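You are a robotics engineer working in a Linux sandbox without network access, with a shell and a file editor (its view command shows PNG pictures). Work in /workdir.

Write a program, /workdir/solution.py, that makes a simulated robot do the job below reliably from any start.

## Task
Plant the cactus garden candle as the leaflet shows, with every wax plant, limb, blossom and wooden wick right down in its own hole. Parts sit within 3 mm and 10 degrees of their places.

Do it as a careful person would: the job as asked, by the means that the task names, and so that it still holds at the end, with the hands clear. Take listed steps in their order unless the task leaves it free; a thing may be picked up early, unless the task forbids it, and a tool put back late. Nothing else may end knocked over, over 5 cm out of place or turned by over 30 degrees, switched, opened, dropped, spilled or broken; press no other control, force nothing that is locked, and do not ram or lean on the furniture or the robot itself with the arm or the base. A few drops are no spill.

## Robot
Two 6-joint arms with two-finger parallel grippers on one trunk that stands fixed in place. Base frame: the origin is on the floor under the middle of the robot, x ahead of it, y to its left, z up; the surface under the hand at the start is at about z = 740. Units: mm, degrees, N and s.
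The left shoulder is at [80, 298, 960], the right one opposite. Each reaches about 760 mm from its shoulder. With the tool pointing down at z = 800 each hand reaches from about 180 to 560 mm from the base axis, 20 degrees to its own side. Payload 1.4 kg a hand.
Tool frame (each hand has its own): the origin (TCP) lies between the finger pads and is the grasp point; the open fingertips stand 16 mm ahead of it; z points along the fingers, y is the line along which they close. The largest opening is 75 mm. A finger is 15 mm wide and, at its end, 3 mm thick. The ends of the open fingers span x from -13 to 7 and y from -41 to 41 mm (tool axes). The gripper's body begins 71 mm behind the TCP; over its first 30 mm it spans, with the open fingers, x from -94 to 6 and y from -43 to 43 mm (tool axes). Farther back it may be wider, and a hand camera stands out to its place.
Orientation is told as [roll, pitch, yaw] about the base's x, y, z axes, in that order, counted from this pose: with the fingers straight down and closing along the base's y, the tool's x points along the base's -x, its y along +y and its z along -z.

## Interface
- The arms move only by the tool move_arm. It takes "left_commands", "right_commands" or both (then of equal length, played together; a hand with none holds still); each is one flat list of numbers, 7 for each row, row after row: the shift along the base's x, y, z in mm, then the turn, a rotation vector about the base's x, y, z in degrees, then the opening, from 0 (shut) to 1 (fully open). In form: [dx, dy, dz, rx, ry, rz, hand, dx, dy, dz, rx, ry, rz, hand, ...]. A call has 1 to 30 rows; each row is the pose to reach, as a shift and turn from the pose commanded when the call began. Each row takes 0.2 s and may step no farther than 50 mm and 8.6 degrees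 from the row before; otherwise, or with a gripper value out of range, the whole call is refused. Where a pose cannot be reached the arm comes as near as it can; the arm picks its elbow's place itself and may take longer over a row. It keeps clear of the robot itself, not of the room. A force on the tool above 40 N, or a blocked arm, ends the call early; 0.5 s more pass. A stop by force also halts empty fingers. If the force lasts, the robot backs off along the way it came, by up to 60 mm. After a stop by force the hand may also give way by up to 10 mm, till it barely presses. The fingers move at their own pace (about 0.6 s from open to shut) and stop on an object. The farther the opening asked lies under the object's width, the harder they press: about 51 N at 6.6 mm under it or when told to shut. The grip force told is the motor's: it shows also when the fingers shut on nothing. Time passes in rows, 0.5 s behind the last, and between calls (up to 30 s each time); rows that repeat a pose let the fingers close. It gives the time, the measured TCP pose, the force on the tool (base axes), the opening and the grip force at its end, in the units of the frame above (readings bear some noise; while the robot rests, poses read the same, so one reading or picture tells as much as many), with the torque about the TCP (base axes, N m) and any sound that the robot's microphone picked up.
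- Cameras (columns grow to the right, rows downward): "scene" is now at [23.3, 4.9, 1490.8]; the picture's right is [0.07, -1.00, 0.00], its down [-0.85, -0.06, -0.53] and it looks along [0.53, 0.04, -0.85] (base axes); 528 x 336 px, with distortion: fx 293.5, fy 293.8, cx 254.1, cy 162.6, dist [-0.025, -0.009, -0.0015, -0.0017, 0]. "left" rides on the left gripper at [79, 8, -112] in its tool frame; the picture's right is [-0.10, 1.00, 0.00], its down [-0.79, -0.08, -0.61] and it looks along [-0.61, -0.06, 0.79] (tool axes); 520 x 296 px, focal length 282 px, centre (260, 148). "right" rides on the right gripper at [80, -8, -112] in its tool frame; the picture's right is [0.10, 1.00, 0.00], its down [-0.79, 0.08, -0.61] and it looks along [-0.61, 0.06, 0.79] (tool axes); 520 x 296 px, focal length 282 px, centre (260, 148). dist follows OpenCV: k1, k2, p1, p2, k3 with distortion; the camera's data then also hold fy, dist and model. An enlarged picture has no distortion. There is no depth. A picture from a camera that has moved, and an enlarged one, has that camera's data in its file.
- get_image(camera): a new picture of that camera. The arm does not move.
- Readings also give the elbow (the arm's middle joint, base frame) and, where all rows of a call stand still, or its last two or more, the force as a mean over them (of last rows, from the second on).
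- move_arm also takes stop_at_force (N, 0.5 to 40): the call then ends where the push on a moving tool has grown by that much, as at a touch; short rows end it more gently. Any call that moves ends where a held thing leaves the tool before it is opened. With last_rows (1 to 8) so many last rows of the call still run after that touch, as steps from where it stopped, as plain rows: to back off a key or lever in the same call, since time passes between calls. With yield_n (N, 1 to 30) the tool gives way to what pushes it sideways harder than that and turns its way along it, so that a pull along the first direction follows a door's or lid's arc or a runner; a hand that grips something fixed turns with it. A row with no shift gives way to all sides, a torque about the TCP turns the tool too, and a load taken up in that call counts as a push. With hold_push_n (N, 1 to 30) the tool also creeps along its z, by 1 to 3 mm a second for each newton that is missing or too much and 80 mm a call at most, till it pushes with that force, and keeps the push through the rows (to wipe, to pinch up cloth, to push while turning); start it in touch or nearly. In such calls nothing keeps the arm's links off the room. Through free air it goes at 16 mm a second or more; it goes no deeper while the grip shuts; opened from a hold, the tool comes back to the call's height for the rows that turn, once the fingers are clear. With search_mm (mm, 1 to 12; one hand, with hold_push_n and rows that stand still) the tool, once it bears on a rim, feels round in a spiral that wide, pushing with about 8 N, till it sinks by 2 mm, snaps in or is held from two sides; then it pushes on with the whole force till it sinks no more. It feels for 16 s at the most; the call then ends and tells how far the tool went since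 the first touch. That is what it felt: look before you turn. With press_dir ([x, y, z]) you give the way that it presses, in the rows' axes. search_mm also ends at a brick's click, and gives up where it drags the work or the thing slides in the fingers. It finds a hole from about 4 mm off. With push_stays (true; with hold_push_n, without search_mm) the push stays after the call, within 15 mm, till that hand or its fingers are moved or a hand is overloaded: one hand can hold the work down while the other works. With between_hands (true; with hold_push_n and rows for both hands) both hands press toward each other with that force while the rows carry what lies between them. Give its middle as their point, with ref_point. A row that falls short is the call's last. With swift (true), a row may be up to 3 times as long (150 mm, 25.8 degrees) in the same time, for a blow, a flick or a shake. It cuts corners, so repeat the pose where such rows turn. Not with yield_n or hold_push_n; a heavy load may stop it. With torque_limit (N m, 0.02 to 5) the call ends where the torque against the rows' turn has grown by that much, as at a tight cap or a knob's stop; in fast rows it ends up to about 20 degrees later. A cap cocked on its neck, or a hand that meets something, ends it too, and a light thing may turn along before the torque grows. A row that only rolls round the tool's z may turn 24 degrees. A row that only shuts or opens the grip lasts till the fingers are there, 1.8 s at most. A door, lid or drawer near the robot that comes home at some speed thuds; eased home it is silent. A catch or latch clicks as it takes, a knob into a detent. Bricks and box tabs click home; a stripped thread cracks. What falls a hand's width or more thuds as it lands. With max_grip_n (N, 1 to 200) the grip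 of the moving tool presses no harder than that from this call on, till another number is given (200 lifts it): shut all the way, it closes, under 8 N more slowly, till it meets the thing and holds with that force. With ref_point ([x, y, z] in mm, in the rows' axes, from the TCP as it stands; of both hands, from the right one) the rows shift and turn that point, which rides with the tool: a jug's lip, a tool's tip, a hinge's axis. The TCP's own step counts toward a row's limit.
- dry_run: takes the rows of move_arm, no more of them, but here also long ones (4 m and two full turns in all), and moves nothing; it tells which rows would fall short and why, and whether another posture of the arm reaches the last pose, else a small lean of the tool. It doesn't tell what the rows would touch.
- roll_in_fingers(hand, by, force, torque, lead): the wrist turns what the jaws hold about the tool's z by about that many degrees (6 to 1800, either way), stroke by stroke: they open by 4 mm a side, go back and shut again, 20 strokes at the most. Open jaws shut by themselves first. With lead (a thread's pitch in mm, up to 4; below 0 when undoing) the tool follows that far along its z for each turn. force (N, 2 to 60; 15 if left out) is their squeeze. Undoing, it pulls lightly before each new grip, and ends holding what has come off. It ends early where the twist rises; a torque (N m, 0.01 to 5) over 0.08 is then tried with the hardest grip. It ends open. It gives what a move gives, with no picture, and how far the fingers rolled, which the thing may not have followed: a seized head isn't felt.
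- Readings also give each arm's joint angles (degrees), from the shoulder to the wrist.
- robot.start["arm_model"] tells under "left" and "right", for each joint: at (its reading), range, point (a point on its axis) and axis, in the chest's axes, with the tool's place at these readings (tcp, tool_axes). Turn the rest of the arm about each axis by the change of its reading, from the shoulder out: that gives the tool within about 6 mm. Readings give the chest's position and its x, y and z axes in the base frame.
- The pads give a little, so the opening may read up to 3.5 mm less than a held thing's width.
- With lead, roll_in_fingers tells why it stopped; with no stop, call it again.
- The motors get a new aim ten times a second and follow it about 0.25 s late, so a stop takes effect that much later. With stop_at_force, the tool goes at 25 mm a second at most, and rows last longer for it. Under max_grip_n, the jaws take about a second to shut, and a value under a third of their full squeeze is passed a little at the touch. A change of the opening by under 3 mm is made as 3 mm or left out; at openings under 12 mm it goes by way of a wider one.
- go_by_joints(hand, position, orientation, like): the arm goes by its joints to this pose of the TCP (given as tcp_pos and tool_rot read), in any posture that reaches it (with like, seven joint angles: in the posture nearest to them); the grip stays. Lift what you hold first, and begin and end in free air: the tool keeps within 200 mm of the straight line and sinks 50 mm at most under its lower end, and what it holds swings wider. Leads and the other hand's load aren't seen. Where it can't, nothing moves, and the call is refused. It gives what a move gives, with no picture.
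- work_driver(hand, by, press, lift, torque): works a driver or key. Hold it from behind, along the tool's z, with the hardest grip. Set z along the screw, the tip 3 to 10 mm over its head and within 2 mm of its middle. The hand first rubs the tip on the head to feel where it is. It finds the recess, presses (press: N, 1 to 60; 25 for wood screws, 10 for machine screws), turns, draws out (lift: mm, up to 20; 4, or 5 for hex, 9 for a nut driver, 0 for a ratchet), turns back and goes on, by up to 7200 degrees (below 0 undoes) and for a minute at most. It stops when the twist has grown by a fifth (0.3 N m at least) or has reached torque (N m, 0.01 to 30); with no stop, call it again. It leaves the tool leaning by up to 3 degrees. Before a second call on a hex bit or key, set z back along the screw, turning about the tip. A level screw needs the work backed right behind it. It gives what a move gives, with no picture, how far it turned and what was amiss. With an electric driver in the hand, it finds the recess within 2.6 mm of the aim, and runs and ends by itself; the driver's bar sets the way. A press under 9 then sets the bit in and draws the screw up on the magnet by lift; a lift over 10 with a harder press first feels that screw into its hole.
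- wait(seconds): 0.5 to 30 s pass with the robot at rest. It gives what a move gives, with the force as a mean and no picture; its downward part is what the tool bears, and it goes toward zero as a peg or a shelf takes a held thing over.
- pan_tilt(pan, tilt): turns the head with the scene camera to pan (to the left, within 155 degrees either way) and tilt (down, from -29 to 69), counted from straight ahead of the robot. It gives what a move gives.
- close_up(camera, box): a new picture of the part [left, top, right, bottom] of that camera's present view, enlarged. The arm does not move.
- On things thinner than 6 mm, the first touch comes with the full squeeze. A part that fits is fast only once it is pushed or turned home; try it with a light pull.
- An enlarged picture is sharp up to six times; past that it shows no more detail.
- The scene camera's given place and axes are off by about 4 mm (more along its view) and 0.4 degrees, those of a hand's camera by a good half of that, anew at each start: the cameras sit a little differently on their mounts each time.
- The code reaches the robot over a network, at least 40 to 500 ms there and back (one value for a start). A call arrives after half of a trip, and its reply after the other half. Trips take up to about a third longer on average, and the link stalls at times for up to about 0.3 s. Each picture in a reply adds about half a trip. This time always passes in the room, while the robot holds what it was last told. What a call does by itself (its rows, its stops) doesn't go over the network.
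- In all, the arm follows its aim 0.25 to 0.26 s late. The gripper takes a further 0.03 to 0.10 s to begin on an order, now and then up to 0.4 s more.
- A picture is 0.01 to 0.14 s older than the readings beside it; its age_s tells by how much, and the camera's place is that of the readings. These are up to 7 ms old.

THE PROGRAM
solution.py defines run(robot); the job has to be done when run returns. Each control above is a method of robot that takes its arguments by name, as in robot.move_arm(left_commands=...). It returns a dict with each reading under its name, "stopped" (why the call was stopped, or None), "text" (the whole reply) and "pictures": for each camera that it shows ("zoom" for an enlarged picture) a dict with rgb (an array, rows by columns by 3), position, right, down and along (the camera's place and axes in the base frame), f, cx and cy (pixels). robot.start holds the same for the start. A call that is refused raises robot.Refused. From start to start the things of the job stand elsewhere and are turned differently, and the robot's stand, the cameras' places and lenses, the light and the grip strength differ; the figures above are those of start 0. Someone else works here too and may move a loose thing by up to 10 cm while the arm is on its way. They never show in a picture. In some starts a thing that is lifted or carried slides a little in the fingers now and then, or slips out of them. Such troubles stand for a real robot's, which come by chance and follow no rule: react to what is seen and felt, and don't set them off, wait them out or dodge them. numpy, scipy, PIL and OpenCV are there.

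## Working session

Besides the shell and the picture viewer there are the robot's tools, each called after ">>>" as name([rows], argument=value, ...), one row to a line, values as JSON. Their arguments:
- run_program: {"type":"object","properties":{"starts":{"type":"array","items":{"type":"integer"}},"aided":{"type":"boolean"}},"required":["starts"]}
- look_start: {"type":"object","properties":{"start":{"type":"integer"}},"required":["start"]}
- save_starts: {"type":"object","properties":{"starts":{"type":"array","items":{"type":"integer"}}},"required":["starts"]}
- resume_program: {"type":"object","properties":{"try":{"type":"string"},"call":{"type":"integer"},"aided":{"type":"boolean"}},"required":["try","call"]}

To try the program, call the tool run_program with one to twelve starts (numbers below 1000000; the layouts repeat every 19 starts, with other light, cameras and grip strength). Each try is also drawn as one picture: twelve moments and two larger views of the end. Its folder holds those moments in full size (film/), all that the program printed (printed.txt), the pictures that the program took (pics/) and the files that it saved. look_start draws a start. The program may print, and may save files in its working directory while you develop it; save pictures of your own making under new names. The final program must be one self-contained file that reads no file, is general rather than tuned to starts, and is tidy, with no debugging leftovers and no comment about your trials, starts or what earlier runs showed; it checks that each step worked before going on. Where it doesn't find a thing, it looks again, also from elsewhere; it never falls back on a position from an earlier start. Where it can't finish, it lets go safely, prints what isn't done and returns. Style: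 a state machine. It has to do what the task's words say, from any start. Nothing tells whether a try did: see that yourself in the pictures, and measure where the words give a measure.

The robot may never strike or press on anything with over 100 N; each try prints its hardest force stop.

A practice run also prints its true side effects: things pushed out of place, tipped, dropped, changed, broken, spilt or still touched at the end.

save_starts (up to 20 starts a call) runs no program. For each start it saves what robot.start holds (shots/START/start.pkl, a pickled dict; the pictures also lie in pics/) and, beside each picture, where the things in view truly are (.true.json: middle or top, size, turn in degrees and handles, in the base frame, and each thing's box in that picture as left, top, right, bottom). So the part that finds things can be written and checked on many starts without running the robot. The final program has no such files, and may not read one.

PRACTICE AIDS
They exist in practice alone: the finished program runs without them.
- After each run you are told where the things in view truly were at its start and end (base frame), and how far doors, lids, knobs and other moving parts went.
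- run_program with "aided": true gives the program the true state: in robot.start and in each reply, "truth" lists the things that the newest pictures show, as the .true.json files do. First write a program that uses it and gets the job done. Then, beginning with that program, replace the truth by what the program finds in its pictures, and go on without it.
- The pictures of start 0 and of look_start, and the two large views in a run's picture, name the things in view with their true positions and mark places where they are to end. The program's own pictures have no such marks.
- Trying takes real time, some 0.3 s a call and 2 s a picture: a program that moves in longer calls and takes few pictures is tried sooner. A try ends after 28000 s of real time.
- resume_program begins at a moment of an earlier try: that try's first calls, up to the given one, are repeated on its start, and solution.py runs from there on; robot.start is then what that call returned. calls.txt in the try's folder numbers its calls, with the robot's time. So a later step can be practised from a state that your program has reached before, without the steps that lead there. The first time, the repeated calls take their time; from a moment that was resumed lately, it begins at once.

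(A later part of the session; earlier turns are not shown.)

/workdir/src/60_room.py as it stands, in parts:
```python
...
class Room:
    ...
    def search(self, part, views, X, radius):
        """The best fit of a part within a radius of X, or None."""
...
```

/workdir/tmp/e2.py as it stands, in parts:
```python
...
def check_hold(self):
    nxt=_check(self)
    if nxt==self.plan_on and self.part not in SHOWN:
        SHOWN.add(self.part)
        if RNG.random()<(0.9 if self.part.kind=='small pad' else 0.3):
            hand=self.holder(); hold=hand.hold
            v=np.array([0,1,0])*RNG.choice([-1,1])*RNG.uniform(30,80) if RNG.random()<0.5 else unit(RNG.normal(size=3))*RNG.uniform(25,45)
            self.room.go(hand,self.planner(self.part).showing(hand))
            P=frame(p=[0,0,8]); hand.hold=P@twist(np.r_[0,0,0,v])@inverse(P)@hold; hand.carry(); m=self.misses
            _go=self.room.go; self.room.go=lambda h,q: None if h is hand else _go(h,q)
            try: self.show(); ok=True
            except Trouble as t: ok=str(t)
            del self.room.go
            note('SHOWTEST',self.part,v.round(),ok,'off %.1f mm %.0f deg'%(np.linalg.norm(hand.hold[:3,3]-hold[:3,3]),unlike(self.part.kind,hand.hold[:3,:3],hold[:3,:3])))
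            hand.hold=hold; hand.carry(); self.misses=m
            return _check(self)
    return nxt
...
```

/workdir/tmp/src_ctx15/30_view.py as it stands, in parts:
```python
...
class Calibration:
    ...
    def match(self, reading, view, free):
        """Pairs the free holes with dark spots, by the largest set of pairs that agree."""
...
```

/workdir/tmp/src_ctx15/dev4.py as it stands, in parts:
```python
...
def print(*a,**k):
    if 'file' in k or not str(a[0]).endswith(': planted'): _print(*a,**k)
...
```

>>> run_program(starts=[119,129,130,131,132,133,134,135])

```text
start 119: the program ran to its end; ended at 1937 s after 1495 calls; force stops 0; side effects: none; picture: runs/066_start119/film.png
truly, at the start (base frame, mm): large barrel cactus middle [603.0, 280.0, 777.0], turned -90.0 degrees; tall cactus trunk middle [603.0, 355.0, 802.0], turned 0.0 degrees; small barrel cactus middle [697.0, 529.0, 758.0], turned 91.0 degrees; large cactus pad middle [603.0, -120.0, 785.0], turned 0.0 degrees; cactus arm middle [518.0, -219.0, 769.0], turned 130.0 degrees; cactus arm middle [660.0, -158.0, 769.0], turned 102.0 degrees; small cactus pad middle [508.0, 275.0, 774.0], turned -90.0 degrees; small cactus pad middle [508.0, 350.0, 774.0], turned -90.0 degrees; pink blossom middle [540.0, 388.0, 760.0], turned -13.0 degrees; yellow blossom middle [439.0, -78.0, 760.0], turned -12.0 degrees; orange blossom middle [515.0, -167.0, 760.0], turned 11.0 degrees; purple rosette middle [547.0, -284.0, 763.0], turned 151.0 degrees; green rosette middle [411.0, 95.0, 762.0], turned -33.0 degrees; red rosette middle [521.0, 484.0, 754.0], turned 134.0 degrees; blue rosette middle [417.0, 318.0, 762.0], turned 18.0 degrees; white rosette middle [383.0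, -151.0, 762.0], turned -122.0 degrees
truly, at the end (base frame, mm): large barrel cactus middle [589.0, 178.0, 797.0], turned -118.0 degrees; tall cactus trunk middle [593.0, 85.0, 822.0], turned -89.0 degrees; small barrel cactus middle [531.0, 100.0, 792.0], turned 30.0 degrees; large cactus pad middle [593.0, -14.0, 805.0], turned -90.0 degrees; cactus arm middle [592.0, 117.0, 836.0], turned 145.0 degrees; cactus arm middle [593.0, 53.0, 848.0], turned 112.0 degrees; small cactus pad middle [593.0, 4.0, 847.0], turned 90.0 degrees; small cactus pad middle [593.0, -32.0, 847.0], turned -91.0 degrees; pink blossom middle [589.0, 178.0, 823.0], turned 149.0 degrees; yellow blossom middle [593.0, 85.0, 872.0], turned 27.0 degrees; orange blossom middle [531.0, 99.0, 813.0], turned -19.0 degrees; purple rosette middle [529.0, 192.0, 788.0], turned -178.0 degrees; green rosette middle [528.0, 148.0, 787.0], turned -19.0 degrees; red rosette middle [529.0, 52.0, 788.0], turned 108.0 degrees; blue rosette middle [528.0, 9.0, 787.0], turned 105.0 degrees; white rosette middle [529.0, -34.0, 787.0], turned -112.0 degrees
blue plump rosette pick it is not seen before the fingers @ 821
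planted 18 missing [] real 2348 cpu 175 mem 456

start 129: the program ran to its end; ended at 2359 s after 1673 calls; force stops 0; side effects: none; picture: runs/066_start129/film.png
truly, at the start (base frame, mm): large barrel cactus middle [753.0, 126.0, 763.0], turned 128.0 degrees; tall cactus trunk middle [392.0, 255.0, 765.0], turned -84.0 degrees; small barrel cactus middle [603.0, 230.0, 772.0], turned -90.0 degrees; large cactus pad middle [603.0, -320.0, 785.0], turned 0.0 degrees; cactus arm middle [476.0, -365.0, 769.0], turned 63.0 degrees; cactus arm middle [616.0, -516.0, 769.0], turned 29.0 degrees; small cactus pad middle [508.0, 75.0, 774.0], turned -90.0 degrees; small cactus pad middle [508.0, 150.0, 774.0], turned -90.0 degrees; pink blossom middle [556.0, 176.0, 760.0], turned -21.0 degrees; yellow blossom middle [456.0, -277.0, 760.0], turned 135.0 degrees; orange blossom middle [548.0, -387.0, 760.0], turned 111.0 degrees; purple rosette middle [673.0, -494.0, 754.0], turned 148.0 degrees; green rosette middle [555.0, 286.0, 753.0], turned -16.0 degrees; red rosette middle [466.0, 173.0, 763.0], turned -161.0 degrees; blue rosette middle [337.0, 46.0, 753.0], turned 15.0 degrees; white rosette middle [378.0, -381.0, 762.0], turned 174.0 degrees
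truly, at the end (base frame, mm): large barrel cactus middle [589.0, -22.0, 797.0], turned -29.0 degrees; tall cactus trunk middle [593.0, -115.0, 822.0], turned -91.0 degrees; small barrel cactus middle [531.0, -100.0, 792.0], turned -108.0 degrees; large cactus pad middle [593.0, -214.0, 805.0], turned -88.0 degrees; cactus arm middle [592.0, -147.0, 848.0], turned 106.0 degrees; cactus arm middle [594.0, -83.0, 836.0], turned -31.0 degrees; small cactus pad middle [594.0, -233.0, 847.0], turned -86.0 degrees; small cactus pad middle [592.0, -196.0, 847.0], turned 92.0 degrees; pink blossom middle [589.0, -22.0, 823.0], turned -40.0 degrees; yellow blossom middle [593.0, -116.0, 872.0], turned 138.0 degrees; orange blossom middle [530.0, -100.0, 813.0], turned 164.0 degrees; purple rosette middle [529.0, -8.0, 788.0], turned 165.0 degrees; green rosette middle [529.0, -52.0, 787.0], turned -51.0 degrees; red rosette middle [529.0, -148.0, 788.0], turned 168.0 degrees; blue rosette middle [529.0, -191.0, 787.0], turned 35.0 degrees; white rosette middle [529.0, -234.0, 787.0], turned 142.0 degrees
lime small pad insert it has not gone into its hole @ 1294
lime small pad pick it sticks @ 1358
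lime small pad insert it has not gone into its hole @ 1422
planted 18 missing [] real 3032 cpu 207 mem 475

start 130: the program ran to its end; ended at 2371 s after 1688 calls; force stops 0; side effects: none; picture: runs/066_start130/film.png
truly, at the start (base frame, mm): large barrel cactus middle [645.0, 271.0, 772.0], turned 89.0 degrees; tall cactus trunk middle [434.0, 121.0, 762.0], turned -4.0 degrees; large cactus pad middle [603.0, -170.0, 785.0], turned 0.0 degrees; cactus arm middle [549.0, -288.0, 769.0], turned -101.0 degrees; cactus arm middle [574.0, -354.0, 769.0], turned 106.0 degrees; small cactus pad middle [508.0, 225.0, 774.0], turned -90.0 degrees; small cactus pad middle [508.0, 300.0, 774.0], turned -90.0 degrees; pink blossom middle [468.0, 404.0, 760.0], turned -33.0 degrees; yellow blossom middle [447.0, -221.0, 760.0], turned 107.0 degrees; orange blossom middle [475.0, -267.0, 760.0], turned -22.0 degrees; purple rosette middle [335.0, -349.0, 754.0], turned -70.0 degrees; green rosette middle [411.0, 63.0, 762.0], turned 14.0 degrees; red rosette middle [335.0, 373.0, 754.0], turned -139.0 degrees; blue rosette middle [441.0, 288.0, 760.0], turned 137.0 degrees; white rosette middle [472.0, -319.0, 762.0], turned -178.0 degrees; wooden wick middle [413.0, -245.0, 769.0], turned -90.0 degrees
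truly, at the end (base frame, mm): large barrel cactus middle [589.0, 128.0, 797.0], turned 68.0 degrees; tall cactus trunk middle [593.0, 35.0, 822.0], turned -91.0 degrees; small barrel cactus middle [531.0, 50.0, 792.0], turned 101.0 degrees; large cactus pad middle [593.0, -64.0, 805.0], turned -88.0 degrees; cactus arm middle [594.0, 67.0, 836.0], turned -148.0 degrees; cactus arm middle [593.0, 3.0, 848.0], turned 3.0 degrees; small cactus pad middle [594.0, -82.0, 847.0], turned -85.0 degrees; small cactus pad middle [592.0, -46.0, 847.0], turned 92.0 degrees; pink blossom middle [589.0, 129.0, 823.0], turned -65.0 degrees; yellow blossom middle [593.0, 35.0, 872.0], turned 150.0 degrees; orange blossom middle [530.0, 50.0, 813.0], turned 46.0 degrees; purple rosette middle [529.0, 142.0, 788.0], turned 20.0 degrees; green rosette middle [529.0, 98.0, 787.0], turned 25.0 degrees; red rosette middle [529.0, 2.0, 788.0], turned -173.0 degrees; blue rosette middle [529.0, -41.0, 787.0], turned 108.0 degrees; white rosette middle [529.0, -84.0, 787.0], turned -123.0 degrees
green arm pick the fingers have not closed on it @ 1003
planted 18 missing [] real 2771 cpu 202 mem 470

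start 131: the program ran to its end; ended at 1758 s after 1397 calls; force stops 0; side effects: none; picture: runs/066_start131/film.png
truly, at the start (base frame, mm): large barrel cactus middle [541.0, 157.0, 771.0], turned 21.0 degrees; tall cactus trunk middle [553.0, 205.0, 802.0], turned 0.0 degrees; small barrel cactus middle [508.0, 260.0, 767.0], turned 130.0 degrees; large cactus pad middle [553.0, -270.0, 785.0], turned 0.0 degrees; cactus arm middle [603.0, -113.0, 769.0], turned -10.0 degrees; cactus arm middle [594.0, -305.0, 769.0], turned 12.0 degrees; small cactus pad middle [458.0, 125.0, 774.0], turned -90.0 degrees; small cactus pad middle [458.0, 200.0, 774.0], turned -90.0 degrees; pink blossom middle [418.0, 260.0, 760.0], turned -25.0 degrees; yellow blossom middle [410.0, -226.0, 760.0], turned 126.0 degrees; orange blossom middle [402.0, -328.0, 760.0], turned 176.0 degrees; purple rosette middle [341.0, -210.0, 763.0], turned 81.0 degrees; green rosette middle [457.0, 336.0, 753.0], turned 132.0 degrees; red rosette middle [287.0, 7.0, 754.0], turned 41.0 degrees; blue rosette middle [295.0, 278.0, 762.0], turned -65.0 degrees; white rosette middle [317.0, -96.0, 762.0], turned -5.0 degrees
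truly, at the end (base frame, mm): large barrel cactus middle [539.0, 28.0, 797.0], turned -29.0 degrees; tall cactus trunk middle [543.0, -65.0, 822.0], turned -93.0 degrees; small barrel cactus middle [480.0, -50.0, 792.0], turned 98.0 degrees; large cactus pad middle [543.0, -164.0, 805.0], turned -89.0 degrees; cactus arm middle [542.0, -97.0, 848.0], turned -22.0 degrees; cactus arm middle [544.0, -33.0, 836.0], turned -2.0 degrees; small cactus pad middle [543.0, -146.0, 847.0], turned 90.0 degrees; small cactus pad middle [543.0, -182.0, 847.0], turned -89.0 degrees; pink blossom middle [538.0, 28.0, 823.0], turned 107.0 degrees; yellow blossom middle [543.0, -65.0, 872.0], turned 154.0 degrees; orange blossom middle [480.0, -50.0, 813.0], turned -133.0 degrees; purple rosette middle [478.0, 42.0, 788.0], turned 100.0 degrees; green rosette middle [479.0, -2.0, 787.0], turned 159.0 degrees; red rosette middle [478.0, -98.0, 788.0], turned 15.0 degrees; blue rosette middle [479.0, -141.0, 787.0], turned -115.0 degrees; white rosette middle [479.0, -184.0, 787.0], turned 69.0 degrees
green arm pick it is not seen before the fingers @ 872
planted 18 missing [] real 2199 cpu 159 mem 470

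start 132: the program ran to its end; ended at 2100 s after 1672 calls; force stops 0; side effects: none; picture: runs/066_start132/film.png
truly, at the start (base frame, mm): large barrel cactus middle [603.0, 180.0, 777.0], turned -90.0 degrees; tall cactus trunk middle [351.0, 364.0, 761.0], turned 75.0 degrees; small barrel cactus middle [577.0, 373.0, 767.0], turned 13.0 degrees; large cactus pad middle [603.0, -220.0, 785.0], turned 0.0 degrees; cactus arm middle [313.0, -252.0, 748.0], turned 90.0 degrees; small cactus pad middle [508.0, 175.0, 774.0], turned -90.0 degrees; small cactus pad middle [508.0, 250.0, 774.0], turned -90.0 degrees; pink blossom middle [450.0, 389.0, 751.0], turned -22.0 degrees; yellow blossom middle [442.0, -138.0, 760.0], turned 8.0 degrees; orange blossom middle [448.0, -322.0, 760.0], turned -63.0 degrees; purple rosette middle [441.0, -76.0, 763.0], turned -57.0 degrees; green rosette middle [340.0, -53.0, 753.0], turned -58.0 degrees; red rosette middle [622.0, 303.0, 763.0], turned 136.0 degrees; blue rosette middle [613.0, 232.0, 760.0], turned -6.0 degrees; white rosette middle [458.0, -206.0, 762.0], turned -15.0 degrees; wooden wick middle [413.0, -295.0, 769.0], turned -90.0 degrees
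truly, at the end (base frame, mm): large barrel cactus middle [589.0, 78.0, 797.0], turned -108.0 degrees; tall cactus trunk middle [593.0, -15.0, 822.0], turned -91.0 degrees; small barrel cactus middle [531.0, 0.0, 792.0], turned -21.0 degrees; large cactus pad middle [593.0, -114.0, 805.0], turned -88.0 degrees; cactus arm middle [594.0, 17.0, 836.0], turned 134.0 degrees; cactus arm middle [592.0, -47.0, 848.0], turned 168.0 degrees; small cactus pad middle [594.0, -132.0, 847.0], turned -88.0 degrees; small cactus pad middle [592.0, -96.0, 847.0], turned 92.0 degrees; pink blossom middle [589.0, 78.0, 823.0], turned -133.0 degrees; yellow blossom middle [593.0, -15.0, 872.0], turned -4.0 degrees; orange blossom middle [531.0, 0.0, 813.0], turned -41.0 degrees; purple rosette middle [529.0, 92.0, 788.0], turned 33.0 degrees; green rosette middle [529.0, 48.0, 787.0], turned -89.0 degrees; red rosette middle [529.0, -48.0, 788.0], turned 122.0 degrees; blue rosette middle [529.0, -91.0, 787.0], turned 36.0 degrees; white rosette middle [529.0, -134.0, 787.0], turned 157.0 degrees
planted 18 missing [] real 2608 cpu 193 mem 472

start 133: the program ran to its end; ended at 2493 s after 1803 calls; force stops 0; side effects: none; picture: runs/066_start133/film.png
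truly, at the start (base frame, mm): large barrel cactus middle [566.0, 277.0, 772.0], turned -113.0 degrees; tall cactus trunk middle [442.0, 317.0, 762.0], turned -179.0 degrees; large cactus pad middle [603.0, -120.0, 785.0], turned 0.0 degrees; cactus arm middle [373.0, -10.0, 769.0], turned -68.0 degrees; cactus arm middle [571.0, -229.0, 769.0], turned 14.0 degrees; small cactus pad middle [508.0, 275.0, 774.0], turned -90.0 degrees; small cactus pad middle [508.0, 350.0, 774.0], turned -90.0 degrees; pink blossom middle [471.0, 361.0, 760.0], turned 155.0 degrees; yellow blossom middle [483.0, -136.0, 760.0], turned 163.0 degrees; orange blossom middle [542.0, -162.0, 760.0], turned 151.0 degrees; purple rosette middle [360.0, -275.0, 763.0], turned 54.0 degrees; green rosette middle [419.0, 242.0, 762.0], turned 21.0 degrees; red rosette middle [336.0, 189.0, 754.0], turned 136.0 degrees; blue rosette middle [388.0, 403.0, 762.0], turned -4.0 degrees; white rosette middle [356.0, 80.0, 762.0], turned 33.0 degrees; wooden wick middle [413.0, -195.0, 769.0], turned -90.0 degrees
truly, at the end (base frame, mm): large barrel cactus middle [588.0, 178.0, 797.0], turned -131.0 degrees; tall cactus trunk middle [593.0, 85.0, 822.0], turned -92.0 degrees; small barrel cactus middle [531.0, 100.0, 792.0], turned 109.0 degrees; large cactus pad middle [593.0, -14.0, 805.0], turned -92.0 degrees; cactus arm middle [594.0, 117.0, 836.0], turned -81.0 degrees; cactus arm middle [592.0, 53.0, 848.0], turned -69.0 degrees; small cactus pad middle [593.0, 5.0, 847.0], turned 87.0 degrees; small cactus pad middle [592.0, -32.0, 847.0], turned -91.0 degrees; yellow blossom middle [593.0, 86.0, 872.0], turned 145.0 degrees; orange blossom middle [531.0, 100.0, 813.0], turned 170.0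 degrees; purple rosette middle [529.0, 192.0, 788.0], turned 73.0 degrees; green rosette middle [529.0, 148.0, 787.0], turned 9.0 degrees; red rosette middle [529.0, 52.0, 788.0], turned 116.0 degrees; blue rosette middle [529.0, 9.0, 787.0], turned -56.0 degrees; white rosette middle [529.0, -34.0, 787.0], turned 31.0 degrees; wooden wick middle [565.0, 135.0, 789.0], turned -90.0 degrees
green arm pick the fingers have not closed on it @ 981
lime small pad pick it sticks @ 1198
lime small pad insert it has not gone into its hole @ 1259
lime large pad pick the right arm did not get through: stopped in row 1 (right hand): the held thing left the  @ 1348
planted 18 missing [] real 3021 cpu 202 mem 449

start 134: the program ran to its end; ended at 2475 s after 1539 calls; force stops 0; side effects: none; picture: runs/066_start134/film.png
truly, at the start (base frame, mm): large barrel cactus middle [619.0, 114.0, 772.0], turned 89.0 degrees; tall cactus trunk middle [621.0, 225.0, 764.0], turned 0.0 degrees; small barrel cactus middle [590.0, 402.0, 759.0], turned 138.0 degrees; large cactus pad middle [653.0, -270.0, 785.0], turned 0.0 degrees; cactus arm middle [397.0, -313.0, 769.0], turned -82.0 degrees; cactus arm middle [603.0, -378.0, 769.0], turned -171.0 degrees; small cactus pad middle [558.0, 125.0, 774.0], turned -90.0 degrees; small cactus pad middle [558.0, 200.0, 774.0], turned -90.0 degrees; pink blossom middle [508.0, 231.0, 760.0], turned -109.0 degrees; yellow blossom middle [558.0, -270.0, 765.0], turned -90.0 degrees; orange blossom middle [519.0, -350.0, 760.0], turned 123.0 degrees; purple rosette middle [476.0, -218.0, 763.0], turned -139.0 degrees; green rosette middle [469.0, -71.0, 762.0], turned -157.0 degrees; red rosette middle [470.0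, 315.0, 763.0], turned -23.0 degrees; blue rosette middle [458.0, 88.0, 762.0], turned -88.0 degrees; white rosette middle [493.0, 33.0, 762.0], turned -71.0 degrees
truly, at the end (base frame, mm): large barrel cactus middle [638.0, 28.0, 797.0], turned 82.0 degrees; tall cactus trunk middle [643.0, -65.0, 822.0], turned -92.0 degrees; small barrel cactus middle [580.0, -50.0, 792.0], turned -142.0 degrees; large cactus pad middle [643.0, -164.0, 805.0], turned -89.0 degrees; cactus arm middle [644.0, -33.0, 836.0], turned -105.0 degrees; cactus arm middle [642.0, -97.0, 848.0], turned -138.0 degrees; small cactus pad middle [643.0, -146.0, 847.0], turned 90.0 degrees; small cactus pad middle [643.0, -182.0, 847.0], turned -89.0 degrees; pink blossom middle [638.0, 28.0, 823.0], turned -131.0 degrees; yellow blossom middle [643.0, -65.0, 872.0], turned -150.0 degrees; orange blossom middle [581.0, -50.0, 813.0], turned 162.0 degrees; purple rosette middle [579.0, 42.0, 788.0], turned -107.0 degrees; green rosette middle [579.0, -2.0, 787.0], turned -148.0 degrees; red rosette middle [579.0, -98.0, 788.0], turned 0.0 degrees; blue rosette middle [579.0, -141.0, 787.0], turned -114.0 degrees; white rosette middle [579.0, -184.0, 787.0], turned -66.0 degrees
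planted 18 missing [] real 2809 cpu 180 mem 446

start 135: the program ran to its end; ended at 1815 s after 1329 calls; force stops 0; side effects: none; picture: runs/066_start135/film.png
truly, at the start (base frame, mm): large barrel cactus middle [553.0, 280.0, 777.0], turned -90.0 degrees; tall cactus trunk middle [553.0, 355.0, 802.0], turned 0.0 degrees; large cactus pad middle [553.0, -120.0, 785.0], turned 0.0 degrees; cactus arm middle [604.0, -150.0, 769.0], turned 155.0 degrees; cactus arm middle [419.0, -113.0, 769.0], turned 134.0 degrees; small cactus pad middle [458.0, 275.0, 774.0], turned -90.0 degrees; small cactus pad middle [458.0, 350.0, 774.0], turned -90.0 degrees; pink blossom middle [413.0, 401.0, 760.0], turned -36.0 degrees; yellow blossom middle [415.0, -170.0, 760.0], turned 177.0 degrees; orange blossom middle [508.0, -192.0, 760.0], turned 46.0 degrees; purple rosette middle [396.0, -53.0, 763.0], turned 121.0 degrees; green rosette middle [355.0, 379.0, 760.0], turned 18.0 degrees; red rosette middle [313.0, 475.0, 763.0], turned -75.0 degrees; blue rosette middle [301.0, 287.0, 762.0], turned 26.0 degrees; white rosette middle [289.0, -59.0, 753.0], turned 54.0 degrees; wooden wick middle [363.0, -195.0, 769.0], turned -90.0 degrees
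truly, at the end (base frame, mm): large barrel cactus middle [538.0, 178.0, 797.0], turned -121.0 degrees; tall cactus trunk middle [543.0, 85.0, 822.0], turned -90.0 degrees; small barrel cactus middle [481.0, 100.0, 792.0], turned -166.0 degrees; large cactus pad middle [543.0, -14.0, 805.0], turned -89.0 degrees; cactus arm middle [543.0, 53.0, 848.0], turned 176.0 degrees; cactus arm middle [543.0, 117.0, 836.0], turned 109.0 degrees; small cactus pad middle [543.0, -32.0, 847.0], turned -89.0 degrees; small cactus pad middle [543.0, 5.0, 847.0], turned 91.0 degrees; pink blossom middle [539.0, 178.0, 823.0], turned -68.0 degrees; yellow blossom middle [543.0, 85.0, 872.0], turned -142.0 degrees; orange blossom middle [481.0, 100.0, 813.0], turned -137.0 degrees; purple rosette middle [479.0, 192.0, 788.0], turned 137.0 degrees; green rosette middle [479.0, 148.0, 787.0], turned 86.0 degrees; red rosette middle [478.0, 52.0, 788.0], turned -161.0 degrees; blue rosette middle [479.0, 9.0, 787.0], turned -111.0 degrees; white rosette middle [479.0, -34.0, 787.0], turned 122.0 degrees
planted 18 missing [] real 2102 cpu 152 mem 442
```

```bash
cd /workdir; grep -h SHOWTEST runs/066_*/trace.txt | sed 's/SHOWTEST//' | awk '{print}' | cut -c1-100 | sort | awk '{ if ($(NF-1)>6 || $(NF-3)>1.8 || !/True/) print; else n++ } END{print n" good"}'; cat tmp/t.py; python tmp/t.py 066_start133 1150 1480 | cut -c1-170
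```

```text
 blue plump rosette [ 0. 68.  0.] True off 2.6 mm 1 deg
 brown wick [ 0. 75.  0.] True off 4.1 mm 2 deg
 brown wick [-17.  30. -13.] True off 1.9 mm 6 deg
 brown wick [-36.  -0. -17.] True off 1.5 mm 7 deg
 green arm [  0. -54.   0.] True off 2.8 mm 2 deg
 green arm [ 0. 51.  0.] True off 2.8 mm 1 deg
 green arm [ 0. 62.  0.] True off 2.2 mm 1 deg
 green plump rosette [  0. -60.   0.] True off 3.0 mm 1 deg
 green plump rosette [29. -0.  8.] True off 3.1 mm 1 deg
 green trunk [-14.  34. -22.] it is not seen in the fingers off 5.0 mm 43 deg
 lime small pad [  3.  -2. -30.] True off 6.8 mm 18 deg
 lime small pad [  3.  12. -31.] True off 4.3 mm 4 deg
 lime small pad [ 0. 44.  0.] True off 3.1 mm 3 deg
 lime small pad [ 0. 51.  0.] True off 9.5 mm 23 deg
 lime small pad [ 0. 77.  0.] True off 1.5 mm 8 deg
 orange blossom [  0. -62.   0.] True off 2.4 mm 2 deg
 orange blossom [ 0. 36.  0.] True off 5.2 mm 51 deg
 orange blossom [ 0. 59.  0.] True off 9.4 mm 78 deg
 orange blossom [29. -6. 18.] True off 2.0 mm 7 deg
 pink blossom [ 0. 40.  0.] True off 2.9 mm 1 deg
 red rose [ 0. 71.  0.] True off 2.9 mm 1 deg
 teal small barrel [ 23. -33.  -1.] True off 4.0 mm 13 deg
 teal small barrel [-16.  -6. -27.] True off 4.2 mm 4 deg
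 white pale rosette [ 0. 60.  0.] True off 1.2 mm 13 deg
 white pale rosette [ 15.  -6. -30.] True off 6.7 mm 44 deg
 white pale rosette [ 17.  11. -31.] True off 1.2 mm 12 deg
 white pale rosette [ 28. -13.   6.] True off 3.1 mm 6 deg
 yellow blossom [  0. -40.   0.] True off 1.3 mm 8 deg
 yellow blossom [ 1.  0. 42.] True off 4.3 mm 2 deg
29 good
import sys,re
run,a,b=sys.argv[1],int(sys.argv[2]),int(sys.argv[3]); on=False
for l in open(f'runs/{run}/trace.txt'):
    m=re.match(r'\w+ @(\d+)',l)
    if m: on=a<=int(m[1])<=b
    if on:
        l=re.sub(r' (gap  )?F \[.*','',l.rstrip()); l=re.sub(r'np.float64|array','',l); l=re.sub(r'\s+',' ',l); l=re.sub(r' cpu\d+','',l)
        l=l.replace('agree ','a').replace('clash ','c').replace('spill ','s').replace('[ ','[').replace(' ]',']').replace('part at ','')
        print(('\n' if m else ' |')+l[:190],end='')

insert @1160 t1575 | l creep [-0.1 -0.8 0.8] | press 1.5 0 [-0. 0.7 3.5] | press 1.5 0 [-0. 0.8 -0.1] | press 0.5 0 [0.1 0.6 0.] | refit#97 lime small pad True a0.17 c0.0
release @1169 t1586 | refit#98 lime small pad True a0.83 c0.00 s0.00 moved [-0.1 0.3 -0.4] [1. 1.1 0.5] l(0.4)[0. 0.1] r(0.3)[-0. -0.1] s(1.0)[-0.5 0.1]
take_stock @1175 t1592 | holes 12.0 shift 0.1
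choose @1183 t1604
pick @1183 t1604 lime small pad left cost 2.7 lean 40 w 24 at [-55. 200. 763.] tilt 0 | l creep [-1.1 -0.7 2.1] | refit#99 lime small pad True a0.77 c0.00 s0.00 moved [-0
recover @1198 t1648
take_stock @1199 t1650 | holes 12.0 shift 0.1 | identify lime [-57. 196. 780.] [('lime small pad', ([-55.4, 200.3, 763.]), ([0.02, -0.02, 1.]), (1.03))]
choose @1214 t1664
pick @1214 t1664 lime small pad left cost 3.3 lean 32 w 24 at [-55. 200. 763.] tilt 1 | l creep [-1.5 0.8 1.9] | refit#100 lime small pad True a0.70 c0.01 s0.00 moved [-0
check_hold @1226 t1686 | closed left 21.8 20.2 | refit#101 lime small pad True a0.33 c0.00 s0.00 moved [0.3 -0.4 -0.2] [0. 0.3 0.2] l(1.0)[0.4 0.7] r(0.5)[0.2 -0.]
plan_on @1229 t1686
line_up @1229 t1686 cost 0.3 lean 33 to [30. -82. 836.] | l creep [-0.8 -1.1 4.1] | refit#102 lime large pad True a0.90 c0.00 s0.00 moved [-0.1 0. -0.2] [-0.3 1. 2.2] l(2
insert @1245 t1709 | l creep [0.6 0.2 1.6] | press 1.5 0 [-3.6 1.8 0.6] | press 1.5 0 [1.7 -1.2 -0.3] | press 0.5 0 [2.6 -3. 0.4] | refit#105 lime small pad False a0.03 c
recover @1259 t1726
check_hold @1260 t1728 | closed left 20.4 16.3 | refit#107 lime small pad True a0.23 c0.00 s0.02 moved [-0.3 3.4 -1.2] [2.3 -0.7 -0.1] l(1.0)[0.6 0.4] r(0.3)[0.1 0.] s(1.
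plan_on @1264 t1728
line_up @1264 t1728 cost 7.8 lean 32 to [-55. 200. 763.] | l creep [1.4 1.9 1.4] | refit#108 lime small pad True a0.33 c0.00 s0.00 moved [0.8 0.2 0.1] [2.8 0.8 -0.3] l(0.
insert @1275 t1741 | l creep [-0.9 -0.1 0.8] | l creep [0.8 0.7 0.9] | l creep [0.3 -0.9 -0.9] | press 1.5 0 [0.7 0.7 7.] | press 0.8 2.5 [0.1 0.4 4.9] | press 1.5 0 [-0.
release @1289 t1780 | refit#110 lime small pad True a0.71 c0.00 s0.00 moved [-0. 0.4 0.4] [-4.3 -0.5 0.6] l(0.4)[0.3 0.] r(0.3)[-0.1 -0.] s(1.0)[-0.3 0.6]
take_stock @1295 t1786 | holes 12.0 shift 0.1 | identify lime [30. -94. 806.] [] | identify lime [57. -164. 761.] [('lime large pad', ([47.8, -146.2, 795.2]), ([0.04, -0.
choose @1335 t1834
pick @1335 t1834 lime large pad right cost 15.0 lean 28 w 48 at [48. -146. 795.] tilt 142 | r creep [-1.3 -1.4 -1.] | refit#111 lime large pad True a0.81 c0.00 s0.00 move
recover @1348 t1867
take_stock @1351 t1873 | holes 12.0 shift 0.1 | identify lime [49. -161. 777.] [('lime large pad', ([56.3, -152.4, 803.3]), ([0.12, -0.54, -0.83]), (0.78))]
choose @1367 t1891
pick @1367 t1891 lime large pad right cost 7.7 lean 47 w 14 at [56. -152. 803.] tilt 146 | r creep [-0.4 -0.3 -0.7] | refit#112 lime large pad True a0.68 c0.04 s0.00 move
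check_hold @1379 t1914 | closed right 12.5 17.0 | refit#113 lime large pad True a0.46 c0.00 s0.00 moved [-0.8 0. -0.4] [2.6 1.3 1.2] l(0.5)[-0.1 0.2] r(1.0)[-0.4 -0.6]
plan_on @1382 t1914
hand_over @1382 t1914 cost 6.7 w 48 | l creep [-2.9 0.7 1.4] | refit#114 lime large pad True a0.51 c0.00 s0.00 moved [1.3 0.7 -0.3] [-1.3 -1. 0.5] l(2.0)[0.6 1.7] r(2.0)[
check_hold @1399 t1945 | closed left 46.8 16.8 | refit#115 lime large pad True a0.58 c0.00 s0.00 moved [0.1 -0.3 -0.3] [0.1 0.1 -0.1] l(0.4)[-0.1 -0.2] r(0.4)[-0. -0.1] s
plan_on @1404 t1945
line_up @1404 t1945 cost 0.2 lean 44 to [30. -94. 783.] | l creep [-0.6 -0.2 5.] | refit#116 lime large pad True FAR a0.56 c0.00 s0.00 moved [-1.2 0.1 -1.4] [-2.1 8.8 -10
plan_on @1417 t1968
line_up @1417 t1968 cost 0.3 lean 53 to [30. -94. 783.] | anchor left 8.1 | l creep [0.7 -0.8 3.9] | refit#117 lime large pad True a0.58 c0.00 s0.00 moved [0.5 0.4 -0.4] 
insert @1427 t1974 | l creep [0.2 1.2 -0.5] | l creep [0.9 0.4 -0.4] | l creep [0.8 -1.3 2.5] | press 1.5 0 [0. 0.4 7.6] | press 0.8 2.5 [0.4 -0. 8.2] | press 0.8 4 [-0.4
release @1443 t2020 | refit#119 lime large pad True a0.66 c0.06 s0.00 moved [0.6 -0.1 1.2] [-0.3 2.8 -2.9] l(1.0)[0.9 0.4] r(0.3)[-0.5 -0.3]
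take_stock @1449 t2026 | holes 12.0 shift 0.1
choose @1458 t2040
pick @1458 t2040 lime small pad left cost 3.0 lean 53 w 24 at [-55. 275. 763.] tilt 1 | l creep [-2.3 -0.1 0.9] | refit#120 lime small pad True a0.88 c0.00 s0.00 moved [0
check_hold @1468 t2061 | closed left 21.8 19.5 | refit#121 lime small pad True a0.54 c0.00 s0.00 moved [0.1 -0.5 -0.3] [-0.6 0.2 0.] l(0.4)[-0.1 -0.] | refit#122 lime sma
```

```bash
cd /workdir; sed -i 's/print((.\\n. if m else . |.)+l\[:190\]/print(("\\n" if m else " |")+l[:150]/' tmp/t.py; python tmp/t.py 066_start133 1183 1264; echo; echo; python tmp/t.py 066_start129 1250 1440
```

```text
choose @1183 t1604
pick @1183 t1604 lime small pad left cost 2.7 lean 40 w 24 at [-55. 200. 763.] tilt 0 | l creep [-1.1 -0.7 2.1] | refit#99 lime small pad True a0.77 c0.00 s0.00 moved [-0. -0.2 -0.] [0.1 0.2 -0.2] l(2.0)[-0.6 -0.3] | l creep [-0.6 1. -0.1] | closed left 21.1 17.7 | press -1 1 [-2.1 0.2 2.3] | press -2 2 [-2.7 -0.5 4.2] | press -3 3 [-4. -3. 6.3] | press 0 0 [-2.6 -3. 4.4] | withdraw False 4 | TROUBLE it sticks
recover @1198 t1648
take_stock @1199 t1650 | holes 12.0 shift 0.1 | identify lime [-57. 196. 780.] [('lime small pad', ([-55.4, 200.3, 763.]), ([0.02, -0.02, 1.]), (1.03))]
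choose @1214 t1664
pick @1214 t1664 lime small pad left cost 3.3 lean 32 w 24 at [-55. 200. 763.] tilt 1 | l creep [-1.5 0.8 1.9] | refit#100 lime small pad True a0.70 c0.01 s0.00 moved [-0.3 0.1 -0.3] [-0.6 -0. 0.3] l(0.4)[0. -0.3] r(0.5)[-0.1 -0.1] s(1.0)[-0.3 -0.2] | l creep [-0.2 -0.2 -0.4] | closed left 21.8 20.1 | withdraw True 29
check_hold @1226 t1686 | closed left 21.8 20.2 | refit#101 lime small pad True a0.33 c0.00 s0.00 moved [0.3 -0.4 -0.2] [0. 0.3 0.2] l(1.0)[0.4 0.7] r(0.5)[0.2 -0.]
plan_on @1229 t1686
line_up @1229 t1686 cost 0.3 lean 33 to [30. -82. 836.] | l creep [-0.8 -1.1 4.1] | refit#102 lime large pad True a0.90 c0.00 s0.00 moved [-0.1 0. -0.2] [-0.3 1. 2.2] l(2.0)[-0.2 3.] r(0.6)[1. -0.3] s(1.0)[0.2 0.4] | refit#103 lime large pad True a0.85 c0.00 s0.00 moved [-0. 0. -0.1] [0.1 0.1 -0.1] l(0.4)[0. -0.] r(0.4)[0.1 -0.1] s(0.4)[-0. -0.] r(2.0)[-0.5 1.8] | refit#104 lime small pad True a0.31 c0.00 s0.00 moved [-0.2 0.1 1.] [-0. -1.4 0.4] l(0.3)[-0. -0.2] r(0.3)[-0.2 0.2] s(0.3)[-0. 0.] r(0.4)[-0. 0.]
insert @1245 t1709 | l creep [0.6 0.2 1.6] | press 1.5 0 [-3.6 1.8 0.6] | press 1.5 0 [1.7 -1.2 -0.3] | press 0.5 0 [2.6 -3. 0.4] | refit#105 lime small pad False a0.03 c0.00 s0.00 moved [-0.1 -0.7 -0.4] [0.1 0.5 -0.1] l(1.0)[-0.3 -0.3] r(0.3)[0. -0.] s(1.0)[0. 0.] | refit#106 lime small pad False a0.03 c0.00 s0.00 moved [0.1 -0.8 -0.3] [0.1 0.1 0.] l(1.0)[-0.4 -0.3] r(0.3)[-0. -0.] s(1.0)[0. 0.] | withdraw True 21 | TROUBLE it has not gone into its hole
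recover @1259 t1726
check_hold @1260 t1728 | closed left 20.4 16.3 | refit#107 lime small pad True a0.23 c0.00 s0.02 moved [-0.3 3.4 -1.2] [2.3 -0.7 -0.1] l(1.0)[0.6 0.4] r(0.3)[0.1 0.] s(1.0)[-0.7 0.2]
plan_on @1264 t1728
line_up @1264 t1728 cost 7.8 lean 32 to [-55. 200. 763.] | l creep [1.4 1.9 1.4] | refit#108 lime small pad True a0.33 c0.00 s0.00 moved [0.8 0.2 0.1] [2.8 0.8 -0.3] l(0.4)[-0.4 0.2] r(0.4)[0. -0.2] s(0.4)[-0.2 0.3] r(0.4)[0. -0.2]


check_hold @1251 t1760 | closed right 21.8 16.2 | refit#105 lime small pad True a0.34 c0.00 s0.00 moved [2.7 -0.6 1.9] [-0. -3.8 -1.] r(0.4)[0. 0.3] s(1.0)[0.3 0.1] | refit#106 lime small pad True a0.55 c0.00 s0.00 moved [-0. -0. 0.] [-0. -0. -0.] l(0.4)[0. -0.1] r(0.4)[0.1 -0.1] s(1.0)[0.5 -0.7] |SHOWTEST lime small pad [0. 73. 0.] True off 1.7 mm 3 deg | closed right 21.8 16.3 | refit#107 lime small pad True a0.55 c0.00 s0.00 moved [0.7 -0.8 0.7] [0.8 0.9 0.2] l(0.4)[-0.1 0.7] r(0.4)[-0.7 -0.2] s(1.0)[-0.4 0.7]
plan_on @1268 t1768
line_up @1268 t1768 cost 0.1 lean 24 to [30. -106. 836.] | r creep [1. -1.7 5.6] | refit#108 lime large pad True a0.63 c0.00 s0.01 moved [-0. 0. -0.] [0.5 -0. -0.3] l(2.0)[0.2 0.5] r(2.0)[1.9 0.1] s(1.0)[-0. 0.3] | refit#109 lime large pad True a0.68 c0.00 s0.00 moved [0. 0.1 -0.] [0.3 0.1 -0.9] l(0.5)[-0. -0.] r(0.5)[0. -0.1] s(0.6)[-0.2 -0.] l(0.5)[0. -0.] | refit#110 lime small pad True a0.23 c0.00 s0.00 moved [-2.4 -3.1 1.4] [-1.7 0.1 -0.6] l(0.3)[-0.1 -0.] r(0.3)[-0.1 0.1] s(0.4)[0.4 0.2] l(0.3)[0.1 0.
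insert @1280 t1784 | r creep [0.2 0.9 1.8] | r creep [1.5 0. 0.6] | r creep [-1.2 0.5 -2.4] | press 1.5 0 [0.1 -0.4 6.4] | press 0.8 2.5 [0.6 0.9 7.] | press 0.8 4 [0. 0.8 6.3] | press 1.0 5.5 [0.5 0.8 6.4] | press 1.5 0 [2. 0.3 6.] | press 1.5 0 [1.9 0.8 6.] | press 1.5 2 [3.4 1.5 6.2] | press 0.5 0 [1.5 1.6 6.4] | withdraw True 31 | TROUBLE it has not gone into its hole
recover @1294 t1835
check_hold @1295 t1837 | closed right 19.9 16.4 | refit#111 lime small pad True FAR a0.26 c0.00 s0.03 moved [0. -1.4 -0.8] [-7.8 -5.2 -2.9] l(0.3)[0.1 -0.] r(1.0)[-0.7 -0.6] s(1.0)[-0.6 0.9]
plan_on @1299 t1837
line_up @1299 t1837 cost 7.5 lean 29 to [-55. 200. 763.] | r creep [1.6 0.8 4.] | refit#112 lime small pad True a0.28 c0.00 s0.02 moved [0.8 0.7 -1.7] [-1.8 6.3 2.6] l(0.4)[-0.2 0.9] r(0.4)[0.2 0.4] s(0.4)[0. 0.2] l(0.4)[-0.2 -1.3]
insert @1315 t1861 | r creep [-0.2 -0.3 -2.2] | press 1.5 0 [1.2 -0.6 4.8] | press 1.5 0 [0.9 -0.3 1.9] | press 1.5 0 [1. -0.6 1.7] | press 1.5 2 [0.5 -0. 1.8] | press 2.5 3 [0.4 -0.5 1.4] | press 0.5 0 [0.7 -0.5 2.1] | refit#113 lime small pad True a0.06 c0.00 s0.00 moved [1. 0.5 -2.4] [0.1 2.2 1.4] l(0.3)[0.2 -0.1] r(0.4)[0.2 -0.2] s(1.0)[0.7 0.7]
release @1327 t1888 | refit#114 lime small pad True a0.79 c0.00 s0.00 moved [-0.1 -0.2 0.1] [-0.3 0.4 2.2] l(0.3)[0.2 0.2] r(0.4)[-0.1 -0.3] s(1.0)[-0.1 0.7]
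take_stock @1333 t1893 | holes 12.0 shift 0.2
choose @1341 t1905
pick @1341 t1905 lime small pad right cost 3.3 lean 40 w 24 at [-55. 200. 763.] tilt 0 | r creep [-2.4 -1.6 -1.1] | refit#115 lime small pad True a0.72 c0.02 s0.00 moved [0.4 -0.1 0.] [0.3 -0.1 0.2] r(2.0)[-0.7 0.9] | r creep [-0.3 -0.8 -1.9] | r creep [1.2 0.6 1.6] | r creep [0.1 -0.4 -1.4] | closed right 21.1 15.5 | press -1 1 [-3.3 1.3 2.] | press -2 2 [-3.1 1.2 3.5] | press -3 3 [-2.8 1.9 5.5] | press 0 0 [-0.9 2. 5.] | withdraw False 5 | TROUBLE it sticks
recover @1358 t1958
take_stock @1359 t1959 | holes 12.0 shift 0.2 | identify lime [-54. 204. 783.] [('lime small pad', ([-55.1, 199.9, 762.9]), ([0.01, 0.01, 1.]), (0.85))]
choose @1374 t1976
pick @1374 t1976 lime small pad right cost 3.4 lean 32 w 24 at [-55. 200. 763.] tilt 1 | r creep [-1.1 -0.8 0.3] | refit#116 lime small pad True a0.64 c0.00 s0.00 moved [-0.5 0.1 -0.3] [-0.1 0.8 0.1] l(0.5)[0.1 0.1] r(0.4)[-0. -0.2] s(1.0)[0.3 0.2] | r creep [-2.1 -0.3 -2.2] | r creep [1.2 -0.1 1.1] | r creep [0.7 0.3 0.8] | closed right 22.2 15.9 | withdraw True 34
check_hold @1388 t2005 | closed right 21.8 16.1 | refit#117 lime small pad True a0.38 c0.00 s0.00 moved [3.1 -1. -0.9] [0.1 -5.3 -1.7] l(0.4)[0.4 -0.5] r(0.4)[-0.7 0.6] s(1.0)[-1. 0.6]
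plan_on @1395 t2005
line_up @1395 t2005 cost 0.1 lean 29 to [30. -107. 836.] | r creep [0.2 1.6 4.3] | refit#118 lime large pad True a0.65 c0.00 s0.00 moved [0. 0. -0.] [-0. -0.1 0.8] l(2.0)[0.7 0.9] r(2.0)[1.3 0.5] s(1.0)[-0.3 0.4] | refit#119 lime large pad True a0.69 c0.00 s0.00 moved [0. 0. -0.1] [0. -0. -0.1] l(0.5)[0. 0.] r(0.4)[-0. -0.] s(0.6)[-0.1 0.] l(0.5)[-0.1 -0.1] | refit#120 lime small pad True a0.39 c0.00 s0.01 moved [-1.8 0.1 3.5] [1.1 1.1 -1.] l(0.3)[0.2 0.] r(0.3)[0.1 -0.1] s(0.4)[-0. 0.1] l(0.3)[0.1 0.]
insert @1409 t2018 | r creep [0.8 -0.1 2.3] | press 1.5 0 [-3.2 -1. 3.3] | press 1.5 0 [3. 0. 2.9] | press 1.5 0 [2.6 0.4 2.7] | press 1.5 2 [3.1 4.3 3.4] | press 0.5 0 [-0.2 4.1 4.4] | refit#121 lime small pad True a0.09 c0.00 s0.00 moved [0.3 -0.2 -0.5] [0.1 -0.9 -0.2] l(0.3)[0. 0.] r(1.0)[-0.8 -0.5] s(1.0)[-0.7 -0.2] | withdraw True 38 | TROUBLE it has not gone into its hole
recover @1422 t2050
check_hold @1423 t2051 | closed right 19.9 16.5 | refit#122 lime small pad True FAR a0.44 c0.00 s0.01 moved [1. -1.7 -1.3] [-13. 1.9 -5.1] l(0.3)[0. -0.] r(1.0)[-0.4 0.2] s(1.0)[-0.5 0.3]
plan_on @1429 t2051
line_up @1429 t2051 cost 0.1 lean 38 to [30. -107. 836.] | r creep [1.1 0.3 3.5] | refit#123 lime large pad True a0.65 c0.00 s0.00 moved [0.2 0.2 -0.1] [-0.1 0.4 0.4] l(0.3)[-0. -0.2] r(2.0)[1.1 0.6] s(1.0)[-0.4 0.6] | refit#124 lime large pad True a0.69 c0.00 s0.00 moved [0.1 0.1 -0.1] [0.2 -0.2 -0.1] l(0.3)[-0.1 -0.1] r(0.4)[-0. 0.] s(0.6)[-0.1 0.] l(0.3)[-0. -0.1 | refit#125 lime small pad True a0.32 c0.00 s0.01 moved [0.5 0.3 0.7] [0.2 -0.4 -0.3] l(0.3)[0. -0.1] r(0.3)[0.1 -0.1] s(0.4)[0.2 0.] l(0.3)[0.1 0.]
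insert @1437 t2058 | r creep [0.8 -0.8 0.4] | r creep [-1.9 1.9 0.8] | r creep [0.6 1.3 0.1] | press 1.5 0 [0.9 -1.4 7.8] | press 0.8 2.5 [-0.8 -1.5 4.3] | press 1.5 0 [-0.1 -0.6 0.9] | press 0.5 0 [-0.1 -0.2 1.2] | refit#126 lime small pad True a0.06 c0.00 s0.01 moved [0.9 -0.8 0.5] [1.6 -5.8 -2.9] l(0.3)[0. 0.] r(1.0)[0.1 -0.4] s(1.0)[0.6 0.4]
```

```bash
cd /workdir; cat > tmp/s1.py <<'E'
import re,glob,collections
C=[(563,80),(613,-70),(513,80),(613,-20),(513,-70),(563,80),(613,80),(513,30),(563,-20),(513,-20),(613,-20),(613,-20),(513,-120),(563,-20),(613,-20),(563,-120),(563,30),(513,-70),(563,-20)]
S=collections.defaultdict(lambda:collections.Counter())
for f in sorted(glob.glob('runs/0[3-9]*/trace.txt')):
    n=int(f[5:8])
    if n not in(38,39,44,46,54,64,66,67,68,69,70): continue
    k=int(re.search(r'start(\d+)',f)[1])%19; part=None; w=None; st=None; to=None
    for l in open(f):
        m=re.match(r'(\w+) @',l)
        if m:
            st=m[1]
            if st=='pick':
                mm=re.search(r'cpu\d+ (.*) (left|right) cost .* w (\d+) at',l); part=mm[1]; w=mm[3]
                if 'small pad' in part: S[C[k][0],w]['pick']+=1
            if part and 'small pad' in part:
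                if st=='hand_over': w=l.split()[-1]; S[C[k][0],w]['handover']+=1
                if st=='line_up': to='goal' if re.search(r' 83\d',l.split('to')[-1]) else 'stand'
                if st=='insert': S[C[k][0],w]['insert '+to]+=1
        elif 'TROUBLE' in l and part and 'small pad' in part: S[C[k][0],w]['T '+st+' '+(to or '')*(st=='insert')+l.strip()[7:30]]+=1
for k in sorted(S): print(k,dict(S[k]))
E
python tmp/s1.py
```

```text
(513, '10') {'pick': 33, 'insert stand': 16, 'insert goal': 17}
(513, '24') {'pick': 15, 'insert goal': 15}
(563, '10') {'pick': 23, 'insert stand': 23, 'handover': 2}
(563, '24') {'pick': 53, 'insert goal': 55, 'T insert goal it has not gone into i': 7, 'handover': 2, 'insert stand': 2, 'T pick  it sticks': 2}
(613, '10') {'handover': 7, 'pick': 23, 'insert stand': 23}
(613, '24') {'pick': 50, 'handover': 7, 'insert goal': 50, 'T pick  it sticks': 1, 'T insert goal it has not gone into i': 1, 'T insert goal the left arm does not ': 1, 'T line_up  the left arm does not ': 3}
```

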